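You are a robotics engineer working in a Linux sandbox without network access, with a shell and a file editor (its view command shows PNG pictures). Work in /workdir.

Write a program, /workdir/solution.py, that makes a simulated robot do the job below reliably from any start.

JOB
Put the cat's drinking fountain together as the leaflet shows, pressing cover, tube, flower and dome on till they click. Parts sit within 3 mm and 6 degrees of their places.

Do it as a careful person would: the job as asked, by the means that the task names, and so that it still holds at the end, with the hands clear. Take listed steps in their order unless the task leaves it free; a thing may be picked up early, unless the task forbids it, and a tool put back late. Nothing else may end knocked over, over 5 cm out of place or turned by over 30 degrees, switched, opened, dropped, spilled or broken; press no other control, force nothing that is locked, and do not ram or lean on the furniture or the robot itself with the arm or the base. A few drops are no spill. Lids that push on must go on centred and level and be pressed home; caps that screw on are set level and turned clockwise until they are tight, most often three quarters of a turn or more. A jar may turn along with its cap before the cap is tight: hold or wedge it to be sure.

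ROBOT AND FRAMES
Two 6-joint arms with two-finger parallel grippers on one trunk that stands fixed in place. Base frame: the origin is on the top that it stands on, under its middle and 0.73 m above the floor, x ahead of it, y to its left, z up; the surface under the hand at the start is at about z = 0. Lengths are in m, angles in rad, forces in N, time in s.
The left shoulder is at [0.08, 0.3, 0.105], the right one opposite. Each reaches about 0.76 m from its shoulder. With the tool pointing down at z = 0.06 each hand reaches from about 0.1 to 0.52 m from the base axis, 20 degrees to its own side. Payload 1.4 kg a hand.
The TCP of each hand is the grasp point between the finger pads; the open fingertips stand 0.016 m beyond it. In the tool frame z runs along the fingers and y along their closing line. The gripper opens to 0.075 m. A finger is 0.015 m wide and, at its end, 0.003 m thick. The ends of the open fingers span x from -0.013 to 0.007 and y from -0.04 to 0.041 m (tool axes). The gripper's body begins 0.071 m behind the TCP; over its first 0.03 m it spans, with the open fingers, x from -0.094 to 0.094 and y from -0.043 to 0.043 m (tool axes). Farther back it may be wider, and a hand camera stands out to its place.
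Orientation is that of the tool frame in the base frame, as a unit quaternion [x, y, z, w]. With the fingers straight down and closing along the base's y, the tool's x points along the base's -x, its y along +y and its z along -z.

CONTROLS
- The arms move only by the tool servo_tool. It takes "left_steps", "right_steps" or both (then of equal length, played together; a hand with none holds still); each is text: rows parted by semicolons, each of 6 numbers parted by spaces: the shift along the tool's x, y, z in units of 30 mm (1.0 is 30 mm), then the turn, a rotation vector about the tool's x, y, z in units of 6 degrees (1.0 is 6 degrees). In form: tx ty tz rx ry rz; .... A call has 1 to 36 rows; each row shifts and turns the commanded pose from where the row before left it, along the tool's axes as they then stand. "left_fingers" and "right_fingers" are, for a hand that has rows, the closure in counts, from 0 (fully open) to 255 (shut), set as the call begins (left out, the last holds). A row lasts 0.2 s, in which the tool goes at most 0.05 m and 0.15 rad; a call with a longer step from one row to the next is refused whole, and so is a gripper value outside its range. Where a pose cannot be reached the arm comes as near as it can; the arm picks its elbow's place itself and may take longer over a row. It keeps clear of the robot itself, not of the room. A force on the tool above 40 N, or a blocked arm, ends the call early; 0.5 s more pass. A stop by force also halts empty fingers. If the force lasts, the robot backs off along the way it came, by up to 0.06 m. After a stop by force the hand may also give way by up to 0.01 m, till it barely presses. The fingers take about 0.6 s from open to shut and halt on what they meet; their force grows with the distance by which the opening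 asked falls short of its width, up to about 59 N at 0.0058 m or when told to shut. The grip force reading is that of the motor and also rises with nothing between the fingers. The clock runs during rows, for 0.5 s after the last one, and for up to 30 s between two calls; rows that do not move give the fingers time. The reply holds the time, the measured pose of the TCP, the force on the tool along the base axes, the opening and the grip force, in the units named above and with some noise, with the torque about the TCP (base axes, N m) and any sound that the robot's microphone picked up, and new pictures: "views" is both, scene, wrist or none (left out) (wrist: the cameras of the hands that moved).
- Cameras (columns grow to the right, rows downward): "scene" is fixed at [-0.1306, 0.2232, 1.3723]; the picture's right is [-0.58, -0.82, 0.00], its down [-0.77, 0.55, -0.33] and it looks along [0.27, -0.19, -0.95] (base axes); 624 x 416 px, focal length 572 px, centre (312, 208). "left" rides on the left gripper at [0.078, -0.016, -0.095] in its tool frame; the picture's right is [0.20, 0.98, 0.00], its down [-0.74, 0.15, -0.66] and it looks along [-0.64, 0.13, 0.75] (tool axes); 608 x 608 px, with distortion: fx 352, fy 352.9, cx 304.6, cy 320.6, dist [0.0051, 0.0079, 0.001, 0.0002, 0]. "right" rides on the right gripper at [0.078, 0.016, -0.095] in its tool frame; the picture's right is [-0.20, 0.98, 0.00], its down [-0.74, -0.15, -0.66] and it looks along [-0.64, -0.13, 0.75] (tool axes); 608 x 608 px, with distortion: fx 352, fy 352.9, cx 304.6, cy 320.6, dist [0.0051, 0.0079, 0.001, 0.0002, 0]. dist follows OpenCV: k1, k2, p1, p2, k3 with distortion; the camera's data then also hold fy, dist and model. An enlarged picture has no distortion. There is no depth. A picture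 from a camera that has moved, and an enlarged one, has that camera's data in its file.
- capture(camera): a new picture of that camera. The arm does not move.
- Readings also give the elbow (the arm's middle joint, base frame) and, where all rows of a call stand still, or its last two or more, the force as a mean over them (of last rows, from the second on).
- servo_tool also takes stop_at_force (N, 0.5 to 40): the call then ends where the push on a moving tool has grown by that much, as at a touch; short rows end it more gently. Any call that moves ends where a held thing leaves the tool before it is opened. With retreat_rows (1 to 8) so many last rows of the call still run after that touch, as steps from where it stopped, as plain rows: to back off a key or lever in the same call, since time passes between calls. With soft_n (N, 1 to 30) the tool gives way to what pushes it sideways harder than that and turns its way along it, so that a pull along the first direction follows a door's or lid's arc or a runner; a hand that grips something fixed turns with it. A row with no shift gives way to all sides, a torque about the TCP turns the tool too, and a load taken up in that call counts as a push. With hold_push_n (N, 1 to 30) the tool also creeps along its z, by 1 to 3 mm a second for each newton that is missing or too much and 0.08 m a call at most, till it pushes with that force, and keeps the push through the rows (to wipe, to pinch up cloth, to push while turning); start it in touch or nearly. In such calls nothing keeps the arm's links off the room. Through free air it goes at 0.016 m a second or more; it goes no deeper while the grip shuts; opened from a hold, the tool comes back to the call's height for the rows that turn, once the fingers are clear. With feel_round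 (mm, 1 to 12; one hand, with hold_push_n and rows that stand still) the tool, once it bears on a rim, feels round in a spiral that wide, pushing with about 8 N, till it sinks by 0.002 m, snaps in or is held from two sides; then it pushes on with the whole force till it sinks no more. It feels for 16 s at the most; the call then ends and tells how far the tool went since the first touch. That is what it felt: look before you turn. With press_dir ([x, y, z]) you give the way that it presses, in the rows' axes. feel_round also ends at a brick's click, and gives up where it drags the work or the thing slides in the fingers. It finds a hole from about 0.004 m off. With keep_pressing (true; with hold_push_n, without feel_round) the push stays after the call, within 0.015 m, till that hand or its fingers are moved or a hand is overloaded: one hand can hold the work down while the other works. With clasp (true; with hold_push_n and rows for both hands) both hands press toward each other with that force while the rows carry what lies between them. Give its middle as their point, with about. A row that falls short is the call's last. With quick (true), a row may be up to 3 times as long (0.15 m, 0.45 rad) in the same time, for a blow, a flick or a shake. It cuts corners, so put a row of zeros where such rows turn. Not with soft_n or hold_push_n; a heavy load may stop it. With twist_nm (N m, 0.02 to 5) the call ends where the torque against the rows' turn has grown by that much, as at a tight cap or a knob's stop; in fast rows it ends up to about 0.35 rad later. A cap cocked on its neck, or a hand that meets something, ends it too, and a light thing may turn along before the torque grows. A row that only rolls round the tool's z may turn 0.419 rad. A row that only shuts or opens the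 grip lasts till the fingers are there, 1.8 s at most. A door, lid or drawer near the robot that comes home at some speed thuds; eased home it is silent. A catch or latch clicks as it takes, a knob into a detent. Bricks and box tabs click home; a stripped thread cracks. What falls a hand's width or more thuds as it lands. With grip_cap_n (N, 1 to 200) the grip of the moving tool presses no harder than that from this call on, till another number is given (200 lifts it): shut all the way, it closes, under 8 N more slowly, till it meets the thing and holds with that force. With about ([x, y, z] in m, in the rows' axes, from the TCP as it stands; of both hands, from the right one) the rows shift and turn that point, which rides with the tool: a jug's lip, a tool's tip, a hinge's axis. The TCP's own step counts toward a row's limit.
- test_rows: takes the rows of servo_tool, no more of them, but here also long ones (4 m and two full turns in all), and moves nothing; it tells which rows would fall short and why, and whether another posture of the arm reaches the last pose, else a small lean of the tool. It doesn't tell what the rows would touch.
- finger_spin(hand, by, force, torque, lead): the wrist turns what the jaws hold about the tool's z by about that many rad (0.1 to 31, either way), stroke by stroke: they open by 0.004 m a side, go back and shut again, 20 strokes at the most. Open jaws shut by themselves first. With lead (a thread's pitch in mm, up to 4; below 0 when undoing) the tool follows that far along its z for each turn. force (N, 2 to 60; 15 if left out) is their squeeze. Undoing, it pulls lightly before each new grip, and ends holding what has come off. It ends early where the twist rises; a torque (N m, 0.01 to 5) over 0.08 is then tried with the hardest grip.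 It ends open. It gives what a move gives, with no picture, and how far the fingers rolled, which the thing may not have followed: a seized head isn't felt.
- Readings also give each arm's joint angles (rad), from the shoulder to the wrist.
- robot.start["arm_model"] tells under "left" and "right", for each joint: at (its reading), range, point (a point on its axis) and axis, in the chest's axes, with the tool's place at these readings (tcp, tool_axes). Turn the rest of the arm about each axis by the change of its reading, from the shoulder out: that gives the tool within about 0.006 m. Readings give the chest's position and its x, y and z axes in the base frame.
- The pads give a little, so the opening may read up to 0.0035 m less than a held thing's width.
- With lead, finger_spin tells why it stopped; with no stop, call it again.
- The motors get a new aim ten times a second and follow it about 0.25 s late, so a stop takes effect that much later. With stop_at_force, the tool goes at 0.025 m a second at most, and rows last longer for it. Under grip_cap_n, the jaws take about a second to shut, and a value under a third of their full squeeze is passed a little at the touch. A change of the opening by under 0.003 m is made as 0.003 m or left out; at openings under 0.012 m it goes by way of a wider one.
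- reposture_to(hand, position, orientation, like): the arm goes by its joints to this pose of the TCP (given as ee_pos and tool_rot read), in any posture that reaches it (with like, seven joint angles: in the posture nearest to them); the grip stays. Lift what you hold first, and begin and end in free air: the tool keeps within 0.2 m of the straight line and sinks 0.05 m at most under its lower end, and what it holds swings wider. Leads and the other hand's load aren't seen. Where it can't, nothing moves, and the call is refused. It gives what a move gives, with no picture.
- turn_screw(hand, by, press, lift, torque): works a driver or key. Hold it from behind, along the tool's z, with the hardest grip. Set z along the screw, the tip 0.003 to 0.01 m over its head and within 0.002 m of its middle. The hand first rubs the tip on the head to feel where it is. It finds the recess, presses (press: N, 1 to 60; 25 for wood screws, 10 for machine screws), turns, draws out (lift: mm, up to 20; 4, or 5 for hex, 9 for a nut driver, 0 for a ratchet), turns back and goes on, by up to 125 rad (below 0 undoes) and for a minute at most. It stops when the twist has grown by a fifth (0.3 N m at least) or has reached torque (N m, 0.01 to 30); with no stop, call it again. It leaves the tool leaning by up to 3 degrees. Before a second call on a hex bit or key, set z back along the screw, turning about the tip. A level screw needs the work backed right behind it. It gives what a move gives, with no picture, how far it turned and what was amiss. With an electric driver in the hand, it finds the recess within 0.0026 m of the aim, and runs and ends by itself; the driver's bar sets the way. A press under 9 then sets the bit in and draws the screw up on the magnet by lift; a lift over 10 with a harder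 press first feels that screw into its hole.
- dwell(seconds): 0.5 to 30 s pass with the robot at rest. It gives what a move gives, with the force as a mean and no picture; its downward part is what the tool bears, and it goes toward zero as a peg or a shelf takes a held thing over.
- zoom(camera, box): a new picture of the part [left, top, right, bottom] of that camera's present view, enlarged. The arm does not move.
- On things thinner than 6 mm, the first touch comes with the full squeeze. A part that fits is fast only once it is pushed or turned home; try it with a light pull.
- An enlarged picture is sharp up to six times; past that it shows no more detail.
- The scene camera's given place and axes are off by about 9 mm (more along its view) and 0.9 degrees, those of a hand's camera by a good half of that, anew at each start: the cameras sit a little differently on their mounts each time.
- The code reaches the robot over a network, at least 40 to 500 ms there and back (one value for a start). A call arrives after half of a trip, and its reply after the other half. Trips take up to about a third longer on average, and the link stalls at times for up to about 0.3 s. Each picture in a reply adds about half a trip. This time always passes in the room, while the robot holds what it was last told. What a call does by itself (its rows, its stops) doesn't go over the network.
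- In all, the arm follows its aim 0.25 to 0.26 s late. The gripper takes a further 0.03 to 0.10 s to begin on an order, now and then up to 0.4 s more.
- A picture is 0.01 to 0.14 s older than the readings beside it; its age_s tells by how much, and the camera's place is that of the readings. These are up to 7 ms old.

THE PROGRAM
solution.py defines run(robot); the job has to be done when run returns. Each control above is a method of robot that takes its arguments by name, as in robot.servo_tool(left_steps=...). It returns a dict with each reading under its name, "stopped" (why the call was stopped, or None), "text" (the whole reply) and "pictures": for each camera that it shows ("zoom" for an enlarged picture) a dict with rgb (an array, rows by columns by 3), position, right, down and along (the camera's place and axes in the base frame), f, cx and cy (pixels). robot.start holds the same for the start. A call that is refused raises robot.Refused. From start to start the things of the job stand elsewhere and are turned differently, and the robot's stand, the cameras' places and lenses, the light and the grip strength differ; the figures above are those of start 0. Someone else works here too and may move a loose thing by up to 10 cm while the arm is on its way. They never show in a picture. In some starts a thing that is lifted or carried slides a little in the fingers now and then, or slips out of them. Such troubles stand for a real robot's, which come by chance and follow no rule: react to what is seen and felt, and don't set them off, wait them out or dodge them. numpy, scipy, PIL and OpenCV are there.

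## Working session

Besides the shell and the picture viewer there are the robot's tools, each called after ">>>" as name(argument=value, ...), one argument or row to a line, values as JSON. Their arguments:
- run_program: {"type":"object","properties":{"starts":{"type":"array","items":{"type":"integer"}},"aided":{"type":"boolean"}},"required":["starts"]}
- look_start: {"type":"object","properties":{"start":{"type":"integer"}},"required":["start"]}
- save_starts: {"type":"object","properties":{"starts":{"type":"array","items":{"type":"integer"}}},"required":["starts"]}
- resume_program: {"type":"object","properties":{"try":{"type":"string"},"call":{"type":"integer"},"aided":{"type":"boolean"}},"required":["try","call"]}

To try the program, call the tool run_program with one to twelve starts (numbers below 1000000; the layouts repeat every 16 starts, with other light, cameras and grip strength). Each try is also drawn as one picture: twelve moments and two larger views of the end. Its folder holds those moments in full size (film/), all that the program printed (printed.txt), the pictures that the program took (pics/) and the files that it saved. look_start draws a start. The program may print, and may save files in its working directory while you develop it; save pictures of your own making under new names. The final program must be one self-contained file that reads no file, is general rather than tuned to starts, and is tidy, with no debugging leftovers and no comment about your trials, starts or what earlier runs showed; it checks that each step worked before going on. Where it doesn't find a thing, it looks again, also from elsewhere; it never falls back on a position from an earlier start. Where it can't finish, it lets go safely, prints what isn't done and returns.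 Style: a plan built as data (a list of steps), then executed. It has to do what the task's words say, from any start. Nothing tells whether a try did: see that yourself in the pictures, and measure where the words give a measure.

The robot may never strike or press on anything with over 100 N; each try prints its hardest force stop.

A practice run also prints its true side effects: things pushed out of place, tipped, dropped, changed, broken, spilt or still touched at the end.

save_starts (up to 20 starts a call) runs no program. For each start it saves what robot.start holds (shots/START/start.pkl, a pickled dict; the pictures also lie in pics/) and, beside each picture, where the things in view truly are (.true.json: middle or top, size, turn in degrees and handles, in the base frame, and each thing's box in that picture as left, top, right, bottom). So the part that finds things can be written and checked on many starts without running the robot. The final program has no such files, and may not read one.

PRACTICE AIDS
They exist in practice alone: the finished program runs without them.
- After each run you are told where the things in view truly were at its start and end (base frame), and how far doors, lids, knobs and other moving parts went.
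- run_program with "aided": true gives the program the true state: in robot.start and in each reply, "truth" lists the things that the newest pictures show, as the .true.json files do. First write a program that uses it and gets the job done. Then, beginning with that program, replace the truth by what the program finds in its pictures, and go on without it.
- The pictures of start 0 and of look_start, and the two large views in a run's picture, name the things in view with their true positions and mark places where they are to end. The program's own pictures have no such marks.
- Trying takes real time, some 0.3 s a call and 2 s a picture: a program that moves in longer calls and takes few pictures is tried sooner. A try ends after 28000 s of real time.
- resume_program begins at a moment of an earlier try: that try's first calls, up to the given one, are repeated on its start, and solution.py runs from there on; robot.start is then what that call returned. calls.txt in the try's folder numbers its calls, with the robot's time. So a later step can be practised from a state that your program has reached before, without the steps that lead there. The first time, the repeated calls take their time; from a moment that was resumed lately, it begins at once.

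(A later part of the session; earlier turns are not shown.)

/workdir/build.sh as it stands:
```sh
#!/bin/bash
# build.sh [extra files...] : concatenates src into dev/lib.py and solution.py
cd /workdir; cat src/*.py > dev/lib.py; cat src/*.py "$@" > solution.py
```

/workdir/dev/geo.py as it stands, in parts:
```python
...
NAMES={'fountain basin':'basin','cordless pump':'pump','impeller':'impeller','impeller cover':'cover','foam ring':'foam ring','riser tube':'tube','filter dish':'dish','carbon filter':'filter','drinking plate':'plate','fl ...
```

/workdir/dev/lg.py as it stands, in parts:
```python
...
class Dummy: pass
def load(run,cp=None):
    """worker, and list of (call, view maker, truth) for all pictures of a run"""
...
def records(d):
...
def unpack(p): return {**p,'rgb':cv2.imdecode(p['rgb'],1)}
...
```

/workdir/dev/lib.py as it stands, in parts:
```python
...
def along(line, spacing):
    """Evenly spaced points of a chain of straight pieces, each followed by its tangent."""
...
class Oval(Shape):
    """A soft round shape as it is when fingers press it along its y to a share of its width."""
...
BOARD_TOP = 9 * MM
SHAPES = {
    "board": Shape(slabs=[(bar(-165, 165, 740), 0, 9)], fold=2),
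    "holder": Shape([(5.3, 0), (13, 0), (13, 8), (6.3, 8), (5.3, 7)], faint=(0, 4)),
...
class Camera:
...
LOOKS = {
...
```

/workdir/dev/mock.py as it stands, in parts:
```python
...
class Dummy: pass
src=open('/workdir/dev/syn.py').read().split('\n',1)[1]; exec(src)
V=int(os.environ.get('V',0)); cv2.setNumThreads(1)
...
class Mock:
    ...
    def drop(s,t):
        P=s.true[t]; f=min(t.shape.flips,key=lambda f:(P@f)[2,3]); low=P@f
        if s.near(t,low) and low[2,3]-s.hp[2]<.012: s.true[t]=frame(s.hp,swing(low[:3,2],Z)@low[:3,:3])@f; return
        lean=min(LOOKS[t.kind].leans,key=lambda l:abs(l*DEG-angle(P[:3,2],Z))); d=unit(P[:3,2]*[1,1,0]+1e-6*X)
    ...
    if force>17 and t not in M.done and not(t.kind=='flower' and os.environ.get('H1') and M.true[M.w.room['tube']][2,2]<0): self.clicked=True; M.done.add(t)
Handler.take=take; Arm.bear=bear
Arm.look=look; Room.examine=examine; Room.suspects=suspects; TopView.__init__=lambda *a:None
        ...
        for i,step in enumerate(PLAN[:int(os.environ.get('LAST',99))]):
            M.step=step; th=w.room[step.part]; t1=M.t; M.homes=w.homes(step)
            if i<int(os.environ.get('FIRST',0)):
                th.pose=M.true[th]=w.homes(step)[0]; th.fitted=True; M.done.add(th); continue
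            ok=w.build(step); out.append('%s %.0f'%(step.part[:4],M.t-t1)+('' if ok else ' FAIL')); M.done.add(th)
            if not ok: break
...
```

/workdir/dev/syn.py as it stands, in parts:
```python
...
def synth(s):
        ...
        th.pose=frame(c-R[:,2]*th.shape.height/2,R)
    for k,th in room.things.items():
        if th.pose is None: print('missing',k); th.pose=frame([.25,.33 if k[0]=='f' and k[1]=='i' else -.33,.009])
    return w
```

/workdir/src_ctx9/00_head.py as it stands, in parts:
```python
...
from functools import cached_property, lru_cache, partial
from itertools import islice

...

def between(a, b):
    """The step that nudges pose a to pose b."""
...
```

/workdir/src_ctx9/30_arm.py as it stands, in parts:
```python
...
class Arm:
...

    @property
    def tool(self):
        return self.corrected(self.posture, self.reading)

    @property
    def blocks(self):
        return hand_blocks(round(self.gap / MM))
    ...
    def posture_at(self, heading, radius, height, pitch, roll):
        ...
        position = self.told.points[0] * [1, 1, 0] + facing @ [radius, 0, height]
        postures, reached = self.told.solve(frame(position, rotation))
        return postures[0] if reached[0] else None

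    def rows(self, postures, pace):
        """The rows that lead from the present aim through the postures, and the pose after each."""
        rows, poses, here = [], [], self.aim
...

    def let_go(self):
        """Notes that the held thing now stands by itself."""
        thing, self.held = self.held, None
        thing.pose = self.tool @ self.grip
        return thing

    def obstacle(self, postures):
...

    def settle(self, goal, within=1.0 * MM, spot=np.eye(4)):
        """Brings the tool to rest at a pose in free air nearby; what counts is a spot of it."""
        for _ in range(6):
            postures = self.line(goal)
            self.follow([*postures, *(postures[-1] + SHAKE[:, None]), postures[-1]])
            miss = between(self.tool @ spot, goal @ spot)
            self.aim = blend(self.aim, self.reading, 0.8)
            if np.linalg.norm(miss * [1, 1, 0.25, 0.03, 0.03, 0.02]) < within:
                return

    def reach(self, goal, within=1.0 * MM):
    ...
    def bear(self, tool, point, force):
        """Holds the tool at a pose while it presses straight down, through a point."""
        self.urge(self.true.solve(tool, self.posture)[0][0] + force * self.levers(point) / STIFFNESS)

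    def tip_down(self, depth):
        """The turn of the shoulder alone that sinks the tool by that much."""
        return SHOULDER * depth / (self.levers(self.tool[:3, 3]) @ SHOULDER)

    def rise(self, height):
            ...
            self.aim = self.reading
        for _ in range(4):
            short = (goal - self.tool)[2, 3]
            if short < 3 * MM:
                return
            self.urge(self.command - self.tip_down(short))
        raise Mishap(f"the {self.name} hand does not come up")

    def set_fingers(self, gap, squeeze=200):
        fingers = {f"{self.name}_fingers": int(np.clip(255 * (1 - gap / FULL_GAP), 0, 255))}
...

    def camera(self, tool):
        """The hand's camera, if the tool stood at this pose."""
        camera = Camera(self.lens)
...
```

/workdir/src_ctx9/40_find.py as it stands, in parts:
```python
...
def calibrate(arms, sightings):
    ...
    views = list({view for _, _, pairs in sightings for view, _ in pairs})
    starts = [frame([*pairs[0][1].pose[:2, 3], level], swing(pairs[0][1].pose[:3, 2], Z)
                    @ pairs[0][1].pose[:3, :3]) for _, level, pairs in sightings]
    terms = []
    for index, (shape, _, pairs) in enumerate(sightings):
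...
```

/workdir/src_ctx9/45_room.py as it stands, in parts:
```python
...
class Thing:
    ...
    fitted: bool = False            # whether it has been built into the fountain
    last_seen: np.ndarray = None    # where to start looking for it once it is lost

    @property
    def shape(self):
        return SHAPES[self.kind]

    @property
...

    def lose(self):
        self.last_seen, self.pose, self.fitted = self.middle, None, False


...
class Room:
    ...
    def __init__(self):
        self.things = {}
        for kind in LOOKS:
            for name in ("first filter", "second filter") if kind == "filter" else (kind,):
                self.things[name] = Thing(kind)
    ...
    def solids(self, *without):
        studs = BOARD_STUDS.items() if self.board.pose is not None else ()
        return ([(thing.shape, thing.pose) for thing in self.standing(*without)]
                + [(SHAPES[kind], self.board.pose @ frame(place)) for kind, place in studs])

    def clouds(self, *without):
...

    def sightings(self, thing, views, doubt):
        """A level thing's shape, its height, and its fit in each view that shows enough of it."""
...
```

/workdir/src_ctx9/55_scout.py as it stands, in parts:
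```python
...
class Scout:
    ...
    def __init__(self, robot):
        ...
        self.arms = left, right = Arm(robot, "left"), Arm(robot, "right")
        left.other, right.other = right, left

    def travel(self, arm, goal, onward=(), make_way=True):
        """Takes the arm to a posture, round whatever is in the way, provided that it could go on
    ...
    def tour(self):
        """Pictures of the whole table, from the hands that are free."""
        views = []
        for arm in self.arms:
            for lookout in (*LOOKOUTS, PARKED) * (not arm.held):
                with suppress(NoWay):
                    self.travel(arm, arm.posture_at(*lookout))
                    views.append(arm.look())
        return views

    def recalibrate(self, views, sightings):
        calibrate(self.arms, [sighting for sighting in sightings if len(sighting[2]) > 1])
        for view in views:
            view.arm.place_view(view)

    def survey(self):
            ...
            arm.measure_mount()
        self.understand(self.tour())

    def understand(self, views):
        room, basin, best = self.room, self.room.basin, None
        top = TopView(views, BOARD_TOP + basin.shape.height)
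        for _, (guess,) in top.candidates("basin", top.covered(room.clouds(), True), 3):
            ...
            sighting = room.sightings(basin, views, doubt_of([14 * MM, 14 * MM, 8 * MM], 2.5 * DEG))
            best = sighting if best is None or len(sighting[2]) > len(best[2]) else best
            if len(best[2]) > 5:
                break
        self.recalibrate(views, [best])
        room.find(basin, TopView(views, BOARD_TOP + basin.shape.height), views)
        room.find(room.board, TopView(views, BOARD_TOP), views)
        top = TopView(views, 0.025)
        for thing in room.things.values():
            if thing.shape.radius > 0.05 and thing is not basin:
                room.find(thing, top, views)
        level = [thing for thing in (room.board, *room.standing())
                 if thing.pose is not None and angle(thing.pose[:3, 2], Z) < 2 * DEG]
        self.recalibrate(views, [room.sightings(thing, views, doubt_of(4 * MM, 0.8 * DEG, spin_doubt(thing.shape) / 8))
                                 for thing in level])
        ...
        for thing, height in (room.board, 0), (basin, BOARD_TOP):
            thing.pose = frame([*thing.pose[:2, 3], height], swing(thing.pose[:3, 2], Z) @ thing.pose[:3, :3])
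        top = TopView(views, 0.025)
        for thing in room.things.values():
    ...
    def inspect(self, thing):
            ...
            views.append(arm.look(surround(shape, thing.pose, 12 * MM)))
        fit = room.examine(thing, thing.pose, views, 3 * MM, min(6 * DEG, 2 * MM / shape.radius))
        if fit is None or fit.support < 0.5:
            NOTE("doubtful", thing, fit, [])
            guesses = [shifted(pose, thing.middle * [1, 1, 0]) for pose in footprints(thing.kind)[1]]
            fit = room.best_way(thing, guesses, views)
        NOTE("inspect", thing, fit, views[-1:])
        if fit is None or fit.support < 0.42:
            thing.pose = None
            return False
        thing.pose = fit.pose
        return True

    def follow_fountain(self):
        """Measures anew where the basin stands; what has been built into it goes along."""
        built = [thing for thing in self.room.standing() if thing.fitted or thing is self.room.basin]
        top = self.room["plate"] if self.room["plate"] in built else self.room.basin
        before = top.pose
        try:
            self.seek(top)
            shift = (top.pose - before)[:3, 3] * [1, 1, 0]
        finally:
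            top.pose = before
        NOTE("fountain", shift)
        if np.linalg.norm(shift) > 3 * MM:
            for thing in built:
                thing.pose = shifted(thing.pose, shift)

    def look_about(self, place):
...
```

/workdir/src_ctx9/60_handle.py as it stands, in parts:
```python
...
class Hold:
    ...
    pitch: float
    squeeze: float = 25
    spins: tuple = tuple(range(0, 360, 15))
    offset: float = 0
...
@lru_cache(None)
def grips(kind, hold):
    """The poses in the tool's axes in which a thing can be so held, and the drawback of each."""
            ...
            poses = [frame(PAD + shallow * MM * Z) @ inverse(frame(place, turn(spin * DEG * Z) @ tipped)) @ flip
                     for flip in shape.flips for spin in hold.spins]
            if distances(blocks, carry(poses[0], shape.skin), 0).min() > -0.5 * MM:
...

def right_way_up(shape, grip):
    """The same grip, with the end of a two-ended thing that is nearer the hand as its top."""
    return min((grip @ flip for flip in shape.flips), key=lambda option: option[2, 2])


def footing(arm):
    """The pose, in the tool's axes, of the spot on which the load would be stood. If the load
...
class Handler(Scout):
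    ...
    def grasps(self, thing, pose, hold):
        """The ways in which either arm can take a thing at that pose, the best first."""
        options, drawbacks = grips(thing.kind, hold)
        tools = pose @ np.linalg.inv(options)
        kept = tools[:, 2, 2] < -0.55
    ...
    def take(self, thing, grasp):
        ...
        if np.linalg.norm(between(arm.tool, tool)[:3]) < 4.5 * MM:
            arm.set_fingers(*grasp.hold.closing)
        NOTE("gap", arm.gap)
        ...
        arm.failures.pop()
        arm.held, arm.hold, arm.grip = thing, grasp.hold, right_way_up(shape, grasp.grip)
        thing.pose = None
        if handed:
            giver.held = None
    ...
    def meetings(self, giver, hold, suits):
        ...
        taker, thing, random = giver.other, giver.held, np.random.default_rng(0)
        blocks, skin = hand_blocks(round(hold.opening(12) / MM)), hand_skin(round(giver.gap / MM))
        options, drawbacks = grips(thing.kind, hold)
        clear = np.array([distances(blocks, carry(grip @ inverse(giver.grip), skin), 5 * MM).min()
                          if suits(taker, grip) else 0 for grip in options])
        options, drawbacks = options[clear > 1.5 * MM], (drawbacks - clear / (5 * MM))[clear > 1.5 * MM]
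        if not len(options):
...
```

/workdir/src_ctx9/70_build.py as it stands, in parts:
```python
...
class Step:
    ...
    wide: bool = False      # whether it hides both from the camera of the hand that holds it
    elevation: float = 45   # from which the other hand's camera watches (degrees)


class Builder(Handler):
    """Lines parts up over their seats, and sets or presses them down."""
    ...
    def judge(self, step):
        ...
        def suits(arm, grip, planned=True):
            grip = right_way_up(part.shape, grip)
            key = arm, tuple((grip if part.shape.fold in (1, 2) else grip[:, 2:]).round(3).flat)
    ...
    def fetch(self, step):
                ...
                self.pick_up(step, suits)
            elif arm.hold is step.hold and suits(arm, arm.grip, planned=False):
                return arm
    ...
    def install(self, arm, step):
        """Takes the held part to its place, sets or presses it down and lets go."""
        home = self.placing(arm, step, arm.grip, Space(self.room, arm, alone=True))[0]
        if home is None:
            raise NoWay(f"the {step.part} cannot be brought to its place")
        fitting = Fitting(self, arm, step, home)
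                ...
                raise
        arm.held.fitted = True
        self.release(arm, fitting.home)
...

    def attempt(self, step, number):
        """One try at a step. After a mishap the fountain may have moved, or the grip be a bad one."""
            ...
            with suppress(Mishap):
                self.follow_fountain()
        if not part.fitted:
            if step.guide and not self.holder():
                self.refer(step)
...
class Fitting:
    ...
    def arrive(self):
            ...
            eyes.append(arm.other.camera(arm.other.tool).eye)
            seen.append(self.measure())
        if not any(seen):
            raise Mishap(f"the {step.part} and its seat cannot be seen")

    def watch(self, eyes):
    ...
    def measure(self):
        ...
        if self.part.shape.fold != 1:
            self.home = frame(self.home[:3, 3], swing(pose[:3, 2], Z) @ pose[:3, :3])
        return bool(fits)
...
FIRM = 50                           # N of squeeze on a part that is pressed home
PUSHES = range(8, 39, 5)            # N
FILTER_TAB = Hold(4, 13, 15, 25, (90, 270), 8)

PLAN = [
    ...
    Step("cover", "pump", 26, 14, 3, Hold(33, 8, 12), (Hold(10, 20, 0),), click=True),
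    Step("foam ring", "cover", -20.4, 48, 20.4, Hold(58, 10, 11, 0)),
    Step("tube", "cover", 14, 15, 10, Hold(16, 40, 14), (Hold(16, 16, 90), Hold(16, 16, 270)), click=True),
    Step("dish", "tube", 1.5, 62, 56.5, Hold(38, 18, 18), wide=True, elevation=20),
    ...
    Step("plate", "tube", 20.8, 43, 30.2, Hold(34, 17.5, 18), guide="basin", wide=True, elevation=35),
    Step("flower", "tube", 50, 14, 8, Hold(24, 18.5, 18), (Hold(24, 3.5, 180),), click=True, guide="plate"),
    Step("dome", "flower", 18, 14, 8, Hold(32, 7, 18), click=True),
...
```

```bash
cd /workdir && cat > dev/ed.py <<'E'
def edit(p,*pairs):
    p='/workdir/'+p; s=open(p).read()
    for a,b in zip(pairs[::2],pairs[1::2]):
        assert s.count(a)==1,(p,s.count(a),a)
        s=s.replace(a,b)
    open(p,'w').write(s)
E
python - <<'E'
import sys; sys.path.insert(0,'dev')
from ed import edit
edit('src/30_arm.py',
'''    def let_go(self):
        """Notes that the held thing now stands by itself."""
        thing, self.held = self.held, None
        thing.pose = self.tool @ self.grip
        return thing
''','''    def take_hold(self, thing, hold, grip):
        """Notes that a thing is now in the fingers."""
        self.held, self.hold, self.grip, thing.pose = thing, hold, thing.right_way_up(grip), None
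        if not hold.squeeze:
            thing.shape = Oval(SHAPES[thing.kind], (self.gap / MM + 0.4) / hold.width)
            self.grip = grip @ frame(rotation=swing(Y, grip[1, :3]))

    def let_go(self):
        """Notes that the held thing now stands by itself."""
        thing, self.held = self.held, None
        thing.pose, thing.shape = self.tool @ self.grip, SHAPES[thing.kind]
        return thing
''',
'''    def settle(self, goal, within=1.0 * MM, spot=np.eye(4)):
        """Brings the tool to rest at a pose in free air nearby; what counts is a spot of it."""
        for _ in range(6):
            postures = self.line(goal)
            self.follow([*postures, *(postures[-1] + SHAKE[:, None]), postures[-1]])
            miss = between(self.tool @ spot, goal @ spot)
            self.aim = blend(self.aim, self.reading, 0.8)
            if np.linalg.norm(miss * [1, 1, 0.25, 0.03, 0.03, 0.02]) < within:
                return
''','''    def miss(self, goal, spot):
        """How far a spot that rides with the tool is from where a goal would put it: in height,
        and otherwise once the shoulder has swung it to the right height."""
        _, points, axes = self.true.chain(self.posture)
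        miss = between(self.tool @ spot, goal @ spot)
        swung = np.r_[np.cross(axes[1], (self.tool @ spot)[:3, 3] - points[1]), axes[1]]
        return miss - swung * miss[2] / swung[2] * [1, 1, 0, 1, 1, 1]

    def settle(self, goal, within=1.0 * MM, spot=np.eye(4)):
        """Brings the tool to rest at a pose in free air nearby; what counts is a spot of it."""
        for _ in range(9):
            postures = self.line(goal)
            self.follow([*postures, *(postures[-1] + SHAKE[:, None]), postures[-1]])
            miss = np.linalg.norm(self.miss(goal, spot) * [1, 1, 0.15, 0.025, 0.025, 0.02])
            self.aim = blend(self.aim, self.reading, np.clip(miss / (3 * MM), 0.35, 0.8))
            if miss < within:
                return
''',
'''        """Holds the tool at a pose while it presses straight down, through a point."""
''','''        """Holds the tool at a pose while it presses straight down, through a point."""
        if np.linalg.norm(between(self.aim, self.reading)[:3]) > 0.07:
            self.send(np.zeros((2, 6)))
            NOTE("still", self.force.tolist())
            if self.force[2] < 11:      # the robot has given up a command so far from the tool
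                self.aim = self.reading
''',
'''    def camera(self, tool):
''','''    def close_on(self, hold):
        """Closes the fingers on a thing; on a soft one only so far that it is just dented."""
        if hold.squeeze:
            return self.set_fingers(0, hold.squeeze)
        wanted = asked = hold.opening(-1.9)
        for _ in range(5):
            self.set_fingers(asked + 5 * MM)
            self.set_fingers(asked)
            NOTE("soft", asked, self.gap)
            if abs(self.gap - wanted) < 0.6 * MM:
                return
            asked += 0.7 * (wanted - self.gap)

    def camera(self, tool):
''')
edit('src/45_room.py',
'''    last_seen: np.ndarray = None    # where to start looking for it once it is lost

    @property
    def shape(self):
        return SHAPES[self.kind]
''','''    last_seen: np.ndarray = None    # where to start looking for it once it is lost
    top_known: bool = False         # for a thing whose ends look alike

    def __post_init__(self):
        self.shape = SHAPES[self.kind]
''',
'''    def lose(self):
        self.last_seen, self.pose, self.fitted = self.middle, None, False
''','''    def right_way_up(self, grip):
        """The same grip; if either end may be the thing's top, it is the one nearer the hand."""
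        flips = self.shape.flips[:1 if self.top_known else 2]
        return min((grip @ flip for flip in flips), key=lambda option: option[2, 2])

    def lose(self):
        self.last_seen, self.pose = self.middle, None
        self.fitted = self.top_known = False
''',
'''        for kind in LOOKS:
''','''        for kind in *LOOKS, *BOARD_STUDS:
''',
'''        studs = BOARD_STUDS.items() if self.board.pose is not None else ()
        return ([(thing.shape, thing.pose) for thing in self.standing(*without)]
                + [(SHAPES[kind], self.board.pose @ frame(place)) for kind, place in studs])
''','''        return [(thing.shape, thing.pose) for thing in self.standing(*without)]
''',
'''    def sightings(self, thing, views, doubt):''','''    def find_studs(self, views):
        """Finds what is fixed to the board."""
        for kind, place in BOARD_STUDS.items():
            stud = self[kind]
            stud.pose = self.board.pose @ frame(place)
            fit = self.examine(stud, stud.pose, views, 3 * MM, 0.3 * DEG)
            if fit and fit.support > 0.55:
                stud.pose = frame([*fit.pose[:2, 3], BOARD_TOP])

    def sightings(self, thing, views, doubt):''')
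edit('src/55_scout.py',
'''        left.other, right.other = right, left
''','''        left.other, right.other = right, left
        self.detours = cycle([(0, 0, 0, 0, 0), (10, -.02, .01, 4, 12), (-8, .02, .01, 4, -12)])
''',
'''        """Pictures of the whole table, from the hands that are free."""
        views = []
        for arm in self.arms:
            for lookout in (*LOOKOUTS, PARKED) * (not arm.held):
''','''        """Pictures of the whole table from the hands that are free, from other places each time."""
        views, lookouts = [], np.add(LOOKOUTS, next(self.detours))
        for arm in self.arms:
            for lookout in (*lookouts, PARKED) * (not arm.held):
''',
'''        self.understand(self.tour())

    def understand(self, views):
        room, basin, best = self.room, self.room.basin, None
''','''        views = []
        for _ in range(3):
            views += self.tour()
            if self.understand(views):
                return
        raise Mishap("the basin or the board is nowhere to be seen")

    def understand(self, views):
        """Makes out the things in the pictures; tells whether basin and board are among them."""
        room, basin, best = self.room, self.room.basin, (None, 0, [])
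        basin.pose = None
''',
'''            best = sighting if best is None or len(sighting[2]) > len(best[2]) else best
''','''            best = max(best, sighting, key=lambda option: len(option[2]))
''',
'''        room.find(basin, TopView(views, BOARD_TOP + basin.shape.height), views)
        room.find(room.board, TopView(views, BOARD_TOP), views)
''','''        if not (room.find(basin, TopView(views, BOARD_TOP + basin.shape.height), views)
                and room.find(room.board, TopView(views, BOARD_TOP), views)):
            return False
''',
'''        level = [thing for thing in (room.board, *room.standing())
                 if thing.pose is not None and angle(thing.pose[:3, 2], Z) < 2 * DEG]
''','''        level = [thing for thing in (room.board, *room.standing()) if angle(thing.pose[:3, 2], Z) < 2 * DEG]
''',
'''        top = TopView(views, 0.025)
        for thing in room.things.values():
            if thing.pose is None:
                room.find(thing, top, views)
''','''        room.find_studs(views)
        top = TopView(views, 0.025)
        for thing in room.things.values():
            if thing.pose is None:
                room.find(thing, top, views)
        return True
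''',
'''            fit = room.best_way(thing, guesses, views)
''','''            other = room.best_way(thing, guesses, views)
            if other and (fit is None or other.support > fit.support + 0.04):
                fit, thing.top_known = other, False
''',
'''            thing.pose = None
            return False
''','''            thing.pose, thing.top_known = None, False
            return False
''',
'''    def follow_fountain(self):
        """Measures anew where the basin stands; what has been built into it goes along."""
        built = [thing for thing in self.room.standing() if thing.fitted or thing is self.room.basin]
        top = self.room["plate"] if self.room["plate"] in built else self.room.basin
        before = top.pose
        try:
            self.seek(top)
            shift = (top.pose - before)[:3, 3] * [1, 1, 0]
        finally:
            top.pose = before
        NOTE("fountain", shift)
        if np.linalg.norm(shift) > 3 * MM:
            for thing in built:
                thing.pose = shifted(thing.pose, shift)
''','''    def follow_fountain(self, guide):
        """Measures anew where the fountain stands: by the guide or, if that is not about where
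        it was, by the largest part in sight."""
        room, shift = self.room, np.zeros(3)
        built = {thing: thing.pose for thing in room.standing() if thing.fitted or thing is room.basin}
        try:
            if not self.inspect(guide):
                guide.pose, guide = built[guide], room["plate"] if room["plate"] in built else room.basin
                self.seek(guide)
            found = (guide.pose - built[guide])[:3, 3] * [1, 1, 0]
            NOTE("fountain", found)
            shift = found * (np.linalg.norm(found) > 2 * MM + 0.06 * guide.shape.radius)
        finally:
            for thing, pose in built.items():
                thing.pose = shifted(pose, shift)
''')
edit('src/30_arm.py',
'''        postures, reached = self.told.solve(frame(position, rotation))
        return postures[0] if reached[0] else None
''','''        postures, reached = self.told.solve(frame(position, rotation))
        if not reached[0]:
            raise NoWay(f"the {self.name} arm cannot take that posture")
        return postures[0]
''')
edit('src/00_head.py','from itertools import islice','from itertools import cycle, islice')
edit('src/60_handle.py',
'''
    @property
    def closing(self):
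        """The gap to ask for and the limit of the squeeze; a soft thing is only just dented."""
        return (0, self.squeeze) if self.squeeze else (self.opening(-2.3), 200)
''','',
'''    squeeze: float = 25
''','''    squeeze: float = 25         # N; 0 for a soft thing
''',
'def grips(kind, hold):','def grips(kind, hold, top_known):',
'for flip in shape.flips for spin in hold.spins]','for flip in shape.flips[:1 if top_known else 2] for spin in hold.spins]',
'''def right_way_up(shape, grip):
    """The same grip, with the end of a two-ended thing that is nearer the hand as its top."""
    return min((grip @ flip for flip in shape.flips), key=lambda option: option[2, 2])


''','',
'''        options, drawbacks = grips(thing.kind, hold)
        tools =''','''        options, drawbacks = grips(thing.kind, hold, thing.top_known)
        tools =''',
'arm.set_fingers(*grasp.hold.closing)','arm.close_on(grasp.hold)',
'''        arm.held, arm.hold, arm.grip = thing, grasp.hold, right_way_up(shape, grasp.grip)
        thing.pose = None
''','''        arm.take_hold(thing, grasp.hold, grasp.grip)
''',
'''        blocks, skin = hand_blocks(round(hold.opening(12) / MM)), hand_skin(round(giver.gap / MM))
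        options, drawbacks = grips(thing.kind, hold)
''','''        blocks = {block for spare in (0, 6, 12) for block in hand_blocks(round(hold.opening(spare) / MM))}
        skin = np.vstack([hand_skin(round(giver.hold.opening(spare) / MM)) for spare in (0, 14)])
        options, drawbacks = grips(thing.kind, hold, thing.top_known)
''',
'options[clear > 1.5 * MM], (drawbacks - clear / (5 * MM))[clear > 1.5 * MM]','options[clear > 3 * MM], (drawbacks - clear / (5 * MM))[clear > 3 * MM]')
edit('src/70_build.py',
'''    elevation: float = 45   # from which the other hand's camera watches (degrees)
''','''    elevation: float = 45   # from which the other hand's camera watches (degrees)
    trial: tuple = ()       # the steps of a dry fit that shows which end of the part is its top
    stays: bool = True      # whether the part is meant to stay there
''',
'grip = right_way_up(part.shape, grip)','grip = part.right_way_up(grip)',
'''            elif arm.hold is step.hold and''','''            elif arm.held is not part:
                self.put_away(arm)
            elif arm.hold == step.hold and''',
'''        for _ in range(6):
            arm = self.holder()
''','''        for _ in range(8):
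            arm = self.holder()
''',
'''        """Takes the held part to its place, sets or presses it down and lets go."""
''','''        """Takes the held part to its place, sets or presses it down and lets go."""
        if step.trial and not arm.held.top_known:
            raise Mishap(f"it is no longer known which end of the {step.part} is its top")
''',
'arm.held.fitted = True','arm.held.fitted = step.stays',
'''    def attempt(self, step, number):''','''    def in_place(self, step):
        """Whether a step's part is known to be about where the step puts it."""
        part = self.room[step.part]
        middle = carry(self.homes(step)[0], Z * part.shape.height / 2)
        return part.pose is not None and np.linalg.norm(part.middle - middle) < 7 * MM

    def gauge(self, step):
        """How far above home (mm) a part lies on a slim seat, as seen from low down on all sides."""
        part, seat = self.room[step.part], self.room[step.seat]
        targets, others = [(thing.shape, thing.pose) for thing in (part, seat)], self.room.solids(part, seat)
        eyes, heights = [], []
        for arm in self.arms * 4:
            with suppress(NoWay):
                self.vantage(arm, targets, 20, eyes)
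                view = arm.look(np.vstack([surround(*target, 5 * MM) for target in targets]))
                eyes.append(view.eye)
                top = locate([view], part.shape, part.pose, doubt_of(2 * MM, 1.5 * DEG, 2 * DEG), others)
                under = frame(top.pose[:3, 3] - Z * step.height * MM)
                doubt = doubt_of([0.2 * MM, 0.2 * MM, 2 * MM], 0.3 * DEG, pivot=Z * seat.shape.height)
                foot = locate([view], seat.shape, under, doubt, [*others, (part.shape, top.pose)])
                SHOT("gauge", view, [(part.shape, top.pose), (seat.shape, foot.pose)], others, top.support, top.count, foot.support, foot.count, float((under - foot.pose)[2, 3] / MM), "elev", float(np.arcsin(unit(view.eye - foot.pose[:3, 3])[2]) / DEG), between(part.pose, top.pose))
                if min(top.support, foot.support) > 0.45 and foot.count > 60:
                    heights.append((under - foot.pose)[2, 3] / MM)
            if len(heights) == 4:
                break
        if len(heights) < 2 or abs(np.median(heights)) > 2.5:
            self.seek(part)
            raise Mishap(f"the {step.part} does not lie on the {step.seat}")
        return np.median(heights)

    def find_top(self, stand, probe):
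        """Finds out which end of a part has the catch for another, as its ends look alike. The
        part is stood up and the other laid on it loosely; a catch holds that a little higher."""
        part = self.room[stand.part]
        if not self.in_place(stand):
            self.install(self.fetch(stand), stand)
        if not self.in_place(probe):
            self.seek(part)
            if not self.in_place(stand):
                raise Mishap(f"the {stand.part} does not stand on the {stand.seat}")
            part.pose = frame([*part.middle[:2], BOARD_TOP])
            self.install(self.fetch(probe), probe)
        caught = self.gauge(probe) > CATCH_HEIGHT
        self.pick_up(probe, self.judge(probe))
        self.put_away(self.holder())
        part.pose, part.top_known = part.pose @ part.shape.flips[0 if caught else 1], True

    def attempt(self, step, number):''',
'''                self.follow_fountain()
        if not part.fitted:
''','''                self.follow_fountain(self.room[step.guide or step.seat])
        if not part.fitted:
            if step.trial and not part.top_known:
                self.find_top(*step.trial)
''',
'''        for _ in range(4):
            arm.settle(goal(), 0.7 * MM, self.grip)
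            self.measure()
            miss = between(self.pose, goal() @ self.grip)
            NOTE("miss", miss)
            if np.linalg.norm(miss[:2]) < 0.75 * MM and np.linalg.norm(miss[3:]) < 1.2 * DEG:
                return
''','''        for tries in range(7):
            arm.settle(goal(), 0.75 * MM, self.grip)
            self.measure()
            miss = arm.miss(goal(), self.grip)
            NOTE("miss", miss)
            if max(np.hypot(*miss[:2]) / MM, np.linalg.norm(miss[3:]) / (1.6 * DEG)) < 0.75 + 0.1 * tries:
                return
        raise Mishap(f"the {self.step.part} cannot be lined up")
''',
'''            self.measure()
            if arm.clicked or self.height < max(step.mouth - 2.2, 2):
                return
''','''            if not step.hold.squeeze:
                self.mind_slide()
            self.measure()
            level = angle(self.pose[:3, 2], self.home[:3, 2]) < 4.5 * DEG
            if arm.clicked or level and self.height < max(step.mouth - 2.2, 2):
                return
''',
'''PUSHES = range(8, 39, 5)            # N
FILTER_TAB = Hold(4, 13, 15, 25, (90, 270), 8)
''','''PUSHES = range(8, 44, 5)            # N
CATCH_HEIGHT = -0.1                 # mm above home; on its catch the flower lies higher, else lower

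FILTER_TAB = Hold(4, 13, 15, 25, (90, 270), 8)
TUBE = Hold(16, 40, 14), (Hold(16, 16, 90), Hold(16, 16, 270), Hold(16, 13, 166))
FLOWER = Hold(24, 18.5, 18), (Hold(24, 3.5, 180),)
DRY_FIT = (Step("tube", "peg", 0, 20, 14, *TUBE, stays=False),
           Step("flower", "tube", 50, 14, 8, *FLOWER, stays=False))
''',
'Hold(58, 10, 11, 0)),','Hold(58, 10, 11, 0), drop=15),',
'Hold(16, 40, 14), (Hold(16, 16, 90), Hold(16, 16, 270)), click=True),','*TUBE, click=True, trial=DRY_FIT),',
'Hold(24, 18.5, 18), (Hold(24, 3.5, 180),), click=True, guide="plate"),','*FLOWER, click=True, guide="plate"),')
E
./build.sh dev/rec.py dev/x4.py; python -c "
import sys; sys.path.insert(0,'dev'); import lib"; sed -n 1,5p dev/t18.py
```

```text
from rep import *
import lib,sys
def understand(arms,views,verbose=False):
    room=Room(); b=room['basin']; top=TopView(views,.085); best=None
    for g in top.candidates('basin',top.covered([]),3):
```

```bash
cd /workdir/dev && cat > t61.py <<'E'
from lg import *
import lg
cv2.setNumThreads(1)
for run in sys.argv[1:]:
    d=glob.glob('/workdir/runs/'+run)[0]; n0=pickle.load(open(d+'/cp_survey.pkl','rb'))['n']; recs=[]
    for x in records(d):
        if x[0]>n0: break
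        recs.append(x)
    start=recs[0][3]; start['pictures']={k:unpack(p) for k,p in start['pictures'].items()}
    class RB:
        pass
    rb=RB(); rb.start=start; w=Builder(rb); tr={}; it=iter(recs[1:])
    for t in start.get('truth') or []: tr[t['name'],t['centre'][1]>0 if t['name']=='carbon filter' else 0]=t
    def nxt(**kw):
        for n,name,k,r in it:
            for t in r.get('truth') or []: tr[t['name'],t['centre'][1]>0 if t['name']=='carbon filter' else 0]=t
            if 'left_ee_pos' in r:
                for a in w.arms: a.read(r)
            if name in('zoom','capture'): return k['camera'],{**r,'pictures':{a:unpack(p) for a,p in r['pictures'].items()}}
    rb.capture=rb.zoom=lambda **kw: nxt()[1]
    for a in w.arms: a.measure_mount()
    views=[]
    while (x:=nxt()):
        a=w.arms[x[0]=='right']; views.append(a.view_of(x[1]['pictures'][x[0]]))
    t0=time.process_time(); ok=w.understand(views); R=Dummy(); R.truth=tr; lg.REC=R; bad=[]
    for t in w.room.things.values():
        if t.kind in BOARD_STUDS: continue
        if t.pose is None: bad.append(t.kind+' missing'); continue
        ts=[x for x in tr.values() if NAMES.get(x['name'])==t.kind]
        if not ts: bad.append(t.kind+' no truth'); continue
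        x=min(ts,key=lambda x:np.linalg.norm(t.middle-x['centre'])); e=(t.middle-x['centre'])/MM; tl=angle(t.pose[:3,2],Z)/DEG
        if t.kind=='tube': tl=min(tl,180-tl); x['tilt']=min(x['tilt'],180-x['tilt'])
        if np.abs(e).max()>5 or abs(tl-x['tilt'])>8: bad.append('%s %s %.0f/%d'%(t.kind,e.round(1),tl,x['tilt']))
    sys.stdout.write('%s %s %d views %.0fs peg %s %s\n'%(run,ok,len(views),time.process_time()-t0,(w.room['peg'].pose[:2,3]/MM).round(1),bad)); sys.stdout.flush()
E
(python t61.py 038_start{96,97,98,99,101} 035_start{100,96,98} > /tmp/a.txt 2>&1 & python t61.py 038_start{102,103,104,107,108} 035_start{99,101,102} > /tmp/b.txt 2>&1; wait); cat /tmp/a.txt /tmp/b.txt
```

```text
038_start96 True 24 views 65s peg [222.8 -79.4] ['filter [-2.7 -0.9 -5.3] 1/0']
038_start97 True 24 views 53s peg [218.3 -75.9] ['impeller [-3.3  0.3  5.5] 0/0']
038_start98 True 24 views 50s peg [220.2 -75.5] []
038_start99 True 24 views 50s peg [219.2 -77.7] ['dome [-3.   0.5  2.3] 24/0', 'tube [-0.9 -0.5  0.5] 79/90']
038_start101 True 24 views 56s peg [218.2 -76.2] ['dome [-2.4 -0.2  4.8] 18/0', 'impeller [-3.2  2.4  5.5] 1/0']
Traceback (most recent call last):
  File "/workdir/dev/t61.py", line 6, in <module>
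    for x in records(d):
             ~~~~~~~^^^
  File "/workdir/dev/lg.py", line 26, in records
    with open(d+'/log.pks','rb') as f:
         ~~~~^^^^^^^^^^^^^^^^^^^
FileNotFoundError: [Errno 2] No such file or directory: '/workdir/runs/035_start100/log.pks'
038_start102 True 24 views 47s peg [221.  -74.5] []
038_start103 True 24 views 44s peg [219.3 -77.1] ['dome [-0.4 -1.7  2.2] 9/0']
038_start104 True 24 views 62s peg [222. -75.] ['dome [ 0.2 -0.7  2.5] 9/0', 'impeller [2.5 0.9 5.7] 1/0']
038_start107 True 24 views 49s peg [218.1 -24.4] ['tube [-5.   2.6  5.3] 80/78']
038_start108 True 24 views 50s peg [218.2 -75.7] ['dome [-3.1 -1.2  2.3] 16/0']
035_start99 True 22 views 47s peg [219.7 -77.2] []
Traceback (most recent call last):
  File "/workdir/dev/t61.py", line 6, in <module>
    for x in records(d):
             ~~~~~~~^^^
  File "/workdir/dev/lg.py", line 26, in records
    with open(d+'/log.pks','rb') as f:
         ~~~~^^^^^^^^^^^^^^^^^^^
FileNotFoundError: [Errno 2] No such file or directory: '/workdir/runs/035_start101/log.pks'
```

```bash
cd /workdir && python - <<'E'
import sys; sys.path.insert(0,'dev')
from ed import edit
edit('src/45_room.py',
'''            fit = self.examine(stud, stud.pose, views, 3 * MM, 0.3 * DEG)
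            if fit and fit.support > 0.55:
                stud.pose = frame([*fit.pose[:2, 3], BOARD_TOP])
''','''            pairs = self.sightings(stud, views, doubt_of([3 * MM, 3 * MM, 0.3 * MM], 0.3 * DEG))[2]
            stud.pose = frame(np.median([stud.pose[:3, 3], *(fit.pose[:3, 3] for _, fit in pairs)], 0))
''')
edit('src/55_scout.py',
'''        fit = room.examine(thing, thing.pose, views, 3 * MM, min(6 * DEG, 2 * MM / shape.radius))
''','''        guesses = [thing.pose, levelled(thing.pose)][:1 + (4 * DEG < angle(thing.pose[:3, 2], Z) < 40 * DEG)]
        fits = [room.examine(thing, guess, views, 3 * MM, min(6 * DEG, 2 * MM / shape.radius))
                for guess in guesses]
        fit = max(filter(None, fits), key=lambda fit: fit.support, default=None)
''',
'''            thing.pose = frame([*thing.pose[:2, 3], height], swing(thing.pose[:3, 2], Z) @ thing.pose[:3, :3])
''','''            thing.pose = levelled(thing.pose, height)
''')
edit('src/40_find.py',
'''    starts = [frame([*pairs[0][1].pose[:2, 3], level], swing(pairs[0][1].pose[:3, 2], Z)
                    @ pairs[0][1].pose[:3, :3]) for _, level, pairs in sightings]
''','''    starts = [levelled(pairs[0][1].pose, level) for _, level, pairs in sightings]
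''')
edit('src/00_head.py',
'''def between(a, b):''','''def levelled(pose, height=None):
    """The pose stood upright, and put at a height if one is given."""
    position = [*pose[:2, 3], pose[2, 3] if height is None else height]
    return frame(position, swing(pose[:3, 2], Z) @ pose[:3, :3])


def between(a, b):''')
edit('src/70_build.py','self.home = frame(self.home[:3, 3], swing(pose[:3, 2], Z) @ pose[:3, :3])','self.home = frame(self.home[:3, 3], levelled(pose)[:3, :3])')
edit('dev/syn.py','''    for k,th in room.things.items():
''','''    for k,p in BOARD_STUDS.items(): room[k].pose=room.board.pose@frame(p)
    for k,th in room.things.items():
''')
edit('dev/mock.py',
'low[2,3]-s.hp[2]<.012: s.true[t]=frame(s.hp,',"low[2,3]-s.hp[2]<.02: s.true[t]=frame(s.hp+Z*(0 if s.step.stays or t.kind!='flower' else .0005 if s.true[s.w.room['tube']][2,2]>0 else -.0007),",
'Handler.take=take;','''_install=Builder.install
def install(self,arm,step): M.step=step; M.homes=self.homes(step); return _install(self,arm,step)
Builder.install=install
def SHOT(tag,v,items,others,*a):
    if tag=='gauge' and V: print('   gauge',v.arm.name,a[:7])
Handler.take=take;''',
"M.step=step; th=","M.step=step; th=")
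edit('dev/mock.py',"            ok=w.build(step);","""            if step.trial and os.environ.get('FLIP'): M.true[th]=M.true[th]@th.shape.flips[1]
            ok=w.build(step);""")
E
./build.sh dev/rec.py dev/x4.py; cd dev; H1=1 V=1 FIRST=4 LAST=5 python mock.py 0 2>&1 | grep -v "measure\|miss\|compare" | cut -c1-170
```

```text
   #10 t19 inspect tube  
   #15 t30 take tube   [ 0.1  0.1 -0.1 -0.1 -0.  -0. ]
   #18 t36 reached [ 0.3  0.2  0.7  0.1 -0.1 -0. ]
   #19 t38 gap 0.0155
   #21 t40 grip tube   [-0.2 -0.1 -0.7  0.  -0.2  0.1]
   #21 t40 meeting   3.6885493191041405
   #24 t46 grip tube   [ 0.1 -0.1  0.1  0.1 -0.  -0. ]
   #29 t56 take tube   [ 0.2 -0.1 -0.1  0.  -0.1  0.1]
   #33 t63 reached [-0.   0.   0.2 -0.  -0.   0. ]
   #34 t65 gap 0.0155
   #37 t69 grip tube   [-0.1 -0.  -0.3  0.1 -0.1 -0. ]
   #42 t76 grip tube   [ 0.  -0.   0.1 -0.1 -0.  -0. ]
   #52 t89 entered [-1.2  2.5  2.5  1.6  0.6 -0. ] 
   #55 t91 grip tube   [-0.2  0.  -0.2 -0.  -0.1  0. ]
   #56 t93 set [-0.  -0.   0.2  0.  -0.  -0. ] 
   #65 t109 inspect tube  
   #71 t120 inspect flower  
   #78 t136 take flower   [ 0.1 -0.  -0.2 -0.   0.1  0. ]
   #82 t143 reached [ 0.1  0.   0.3  0.  -0.   0. ]
   #83 t145 gap 0.0235
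   #85 t147 grip flower   [-0.2 -0.1 -0.3  0.1 -0.1  0. ]
   #88 t153 grip flower   [-0.1 -0.  -0.1 -0.1 -0.  -0.1]
   #98 t167 entered [-0.9 -0.7 -0.2 -1.6  1.2 -0. ] 
   #101 t169 set [ 0.  0.  0.  0. -0. -0.] 
   gauge left (0.7, 398, 0.7, 173, -0.8161690275550314, 'elev', 26.56999744509726)
   gauge right (0.7, 316, 0.7, 168, -0.5288264446717869, 'elev', 30.903272001284673)
   gauge left (0.7, 322, 0.7, 175, -0.7006284583510533, 'elev', 22.421104431327596)
   gauge right (0.7, 316, 0.7, 168, -0.776773432362961, 'elev', 30.8844735412419)
   #120 t195 take flower   [ 0.2 -0.1 -0.7  0.  -0.   0. ]
   #123 t201 reached [ 0.1  0.1  0.9  0.1 -0.1  0. ]
   #124 t203 gap 0.0235
   #126 t205 grip flower   [-0.2  0.  -0.7 -0.  -0.1 -0. ]
   #131 t216 grip flower   [-0.3  0.2  0.2 -0.  -0.   0. ]
   #143 t238 inspect tube  
   #148 t245 take tube   [-0.   0.1 -0.   0.   0.1 -0. ]
   #151 t251 reached [ 0.4 -0.1  0.8  0.1 -0.1  0. ]
   #152 t253 gap 0.0155
   #154 t255 grip tube   [-0.1 -0.2 -0.8 -0.1  0.1 -0. ]
   #154 t255 meeting   3.1893449092094777
   #157 t262 grip tube   [-0.   0.1 -0.  -0.  -0.2 -0. ]
   #162 t271 take tube   [ 0.2 -0.1 -0.  -0.1 -0.  -0.2]
   #165 t276 reached [ 0.1  0.3  0.9 -0.1 -0.1 -0. ]
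   #166 t278 gap 0.0155
   #169 t282 grip tube   [ 0.7 -0.2 -0.8  0.  -0.  -0.1]
   #172 t289 grip tube   [ 0.1 -0.1  0.1  0.2  0.  -0. ]
   #182 t301 entered [-0.9  0.9  0.   1.2  1.2 -0. ] 
   #188 t312 push 8 False [-0. -0.  0.  0.  0.  0.] 
   #189 t314 push 13 False [-0. -0.  0.  0.  0.  0.] 
   #190 t315 push 18 True [-0. -0.  0.  0.  0.  0.] 
   #191 t316 set [-0. -0.  0.  0.  0.  0.] 
0 tube 315 | t324 n195 pics49 cpu21 (np.float64(-0.002), 'tube', 163)
```

```bash
cd /workdir/dev; (H1=1 timeout 570 python mock.py 0 1 2 3 4 5 6 7 8 9 10 11 12 13 14 15 > /tmp/a.txt 2>&1 & H1=1 FLIP=1 FIRST=4 LAST=5 timeout 570 python mock.py 0 1 2 3 4 5 6 7 8 9 10 11 12 13 14 15 > /tmp/b.txt 2>&1; wait); cut -c1-230 /tmp/a.txt /tmp/b.txt
```

```text
0 pump 56 impe 62 cove 74 foam 66 tube 299 dish 57 firs 61 seco 62 plat 64 flow 71 dome 65 | t946 n588 pics167 cpu61 (np.float64(-0.0025), 'tube', 311)
1 pump 55 impe 52 cove 130 foam 65 tube 306 dish 57 firs 58 seco 67 plat 65 flow 74 dome 69 | t1006 n627 pics173 cpu56 (np.float64(-0.0024), 'tube', 348)
2 pump 60 impe 62 cove 67 foam 56 tube 300 dish 60 firs 98 seco 66 plat 66 flow 70 dome 64 | t978 n623 pics173 cpu73 (np.float64(-0.0019), 'tube', 319)
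missing flower
3 pump 63 impe 66 cove 71 foam 64 tube 319 dish 58 firs 53 seco 106 plat 63 flow 68 dome 65 | t1005 n617 pics173 cpu58 (np.float64(-0.0024), 'tube', 319)
4 pump 57 impe 59 cove 61 foam 68 tube 309 dish 59 firs 106 seco 119 plat 61 flow 78 dome 67 | t1053 n655 pics178 cpu70 (np.float64(-0.0023), 'tube', 320)
5 pump 63 impe 56 cove 61 foam 57 tube 271 dish 60 firs 61 seco 66 plat 64 flow 61 dome 73 | t902 n578 pics165 cpu64 (np.float64(-0.0018), 'pump', 17)
6 pump 62 impe 65 cove 69 foam 63 tube 277 dish 62 firs 58 seco 63 plat 58 flow 70 dome 69 | t926 n584 pics165 cpu60 (np.float64(-0.0022), 'tube', 309)
missing cover
7 pump 54 impe 82 cove 106 foam 62 tube 304 dish 61 firs 103 seco 110 plat 75 flow 74 dome 67 | t1106 n688 pics186 cpu68 (np.float64(-0.002), 'tube', 355)
0 tube 290 | t299 n180 pics46 cpu24 (np.float64(-0.0021), 'tube', 30)
1 tube 283 | t292 n179 pics46 cpu16 (np.float64(-0.0024), 'tube', 30)
2 tube 261 | t270 n177 pics46 cpu19 (np.float64(-0.0009), 'flower', 79)
missing flower
3 tube 282 | t291 n179 pics46 cpu23 (np.float64(-0.0023), 'tube', 30)
4 tube 269 | t279 n178 pics46 cpu19 (np.float64(-0.0021), 'tube', 30)
5 tube 278 | t287 n177 pics46 cpu17 (np.float64(-0.0021), 'tube', 30)
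6 tube 261 | t270 n176 pics46 cpu18 (np.float64(-0.0021), 'tube', 145)
missing cover
7 tube 259 | t268 n176 pics46 cpu25 (np.float64(-0.0016), 'tube', 145)
missing foam ring
8 tube 257 | t266 n176 pics46 cpu29 (np.float64(-0.0019), 'tube', 145)
9 tube 309 | t319 n197 pics49 cpu29 (np.float64(-0.0024), 'tube', 30)
missing flower
10 tube 323 | t332 n194 pics49 cpu24 (np.float64(-0.0021), 'tube', 162)
11 tube 280 | t289 n180 pics46 cpu20 (np.float64(-0.0004), 'flower', 78)
12 tube 277 | t287 n179 pics46 cpu21 (np.float64(-0.0014), 'flower', 77)
13 tube 272 | t281 n179 pics46 cpu18 (np.float64(-0.0021), 'tube', 30)
14 tube 270 | t280 n179 pics46 cpu23 (np.float64(-0.0016), 'flower', 77)
15 tube 318 | t326 n193 pics49 cpu28 (np.float64(-0.0021), 'tube', 161)
```

```bash
cd /workdir && cat > dev/x7.py <<'E'
def cap(seconds):
    _send=Arm.send
    def send(self,*a,**k):
        if _time.time()-REC.t0>seconds: raise SystemExit
        return _send(self,*a,**k)
    Arm.send=send
def run(robot):
    global ATTEMPTS
    ATTEMPTS=4
    robot=Rec(robot); w=Builder(robot); T=lambda n: robot.truth[n,0]; cap(8400)
    _g=Builder.gauge
    def gauge(self,step):
        h=_g(self,step); up=T('riser tube')['tilt']<90
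        print('GAUGE %.2f up %s'%(h,up),T('riser tube')['centre'],T('flower spout')['centre'],T('flower spout')['tilt'])
        return 1 if up else -1
    Builder.gauge=gauge
    out=[]
    try:
        w.survey(); NOTE('STEP survey',usage())
        for t in w.room.things.values(): print('  ',t.kind,'missing' if t.pose is None else _true(t,t.pose))
        checkpoint(w,'survey')
        for step in PLAN:
            ok=w.build(step); NOTE('STEP',step.part,ok,usage()); tr(w.room[step.part].kind); checkpoint(w,step.part)
            if not ok:
                out.append(step.part)
                if step.part not in('impeller','foam ring','first filter','second filter','flower'): break
                w.finish()
        w.finish()
    except SystemExit: print('TIME UP'); out.append('TIME')
    except Exception: print(_tb.format_exc()); out.append('EXC')
    _bi.print('ENDED',step.part,out,usage())
E
./build.sh dev/rec.py dev/x7.py; python -c "
exec(open('solution.py').read())"
df -h /workdir | tail -1; du -sh runs
```

```text
/dev/vda        252G  3.5G   78G   5% /
2.0G	runs
```

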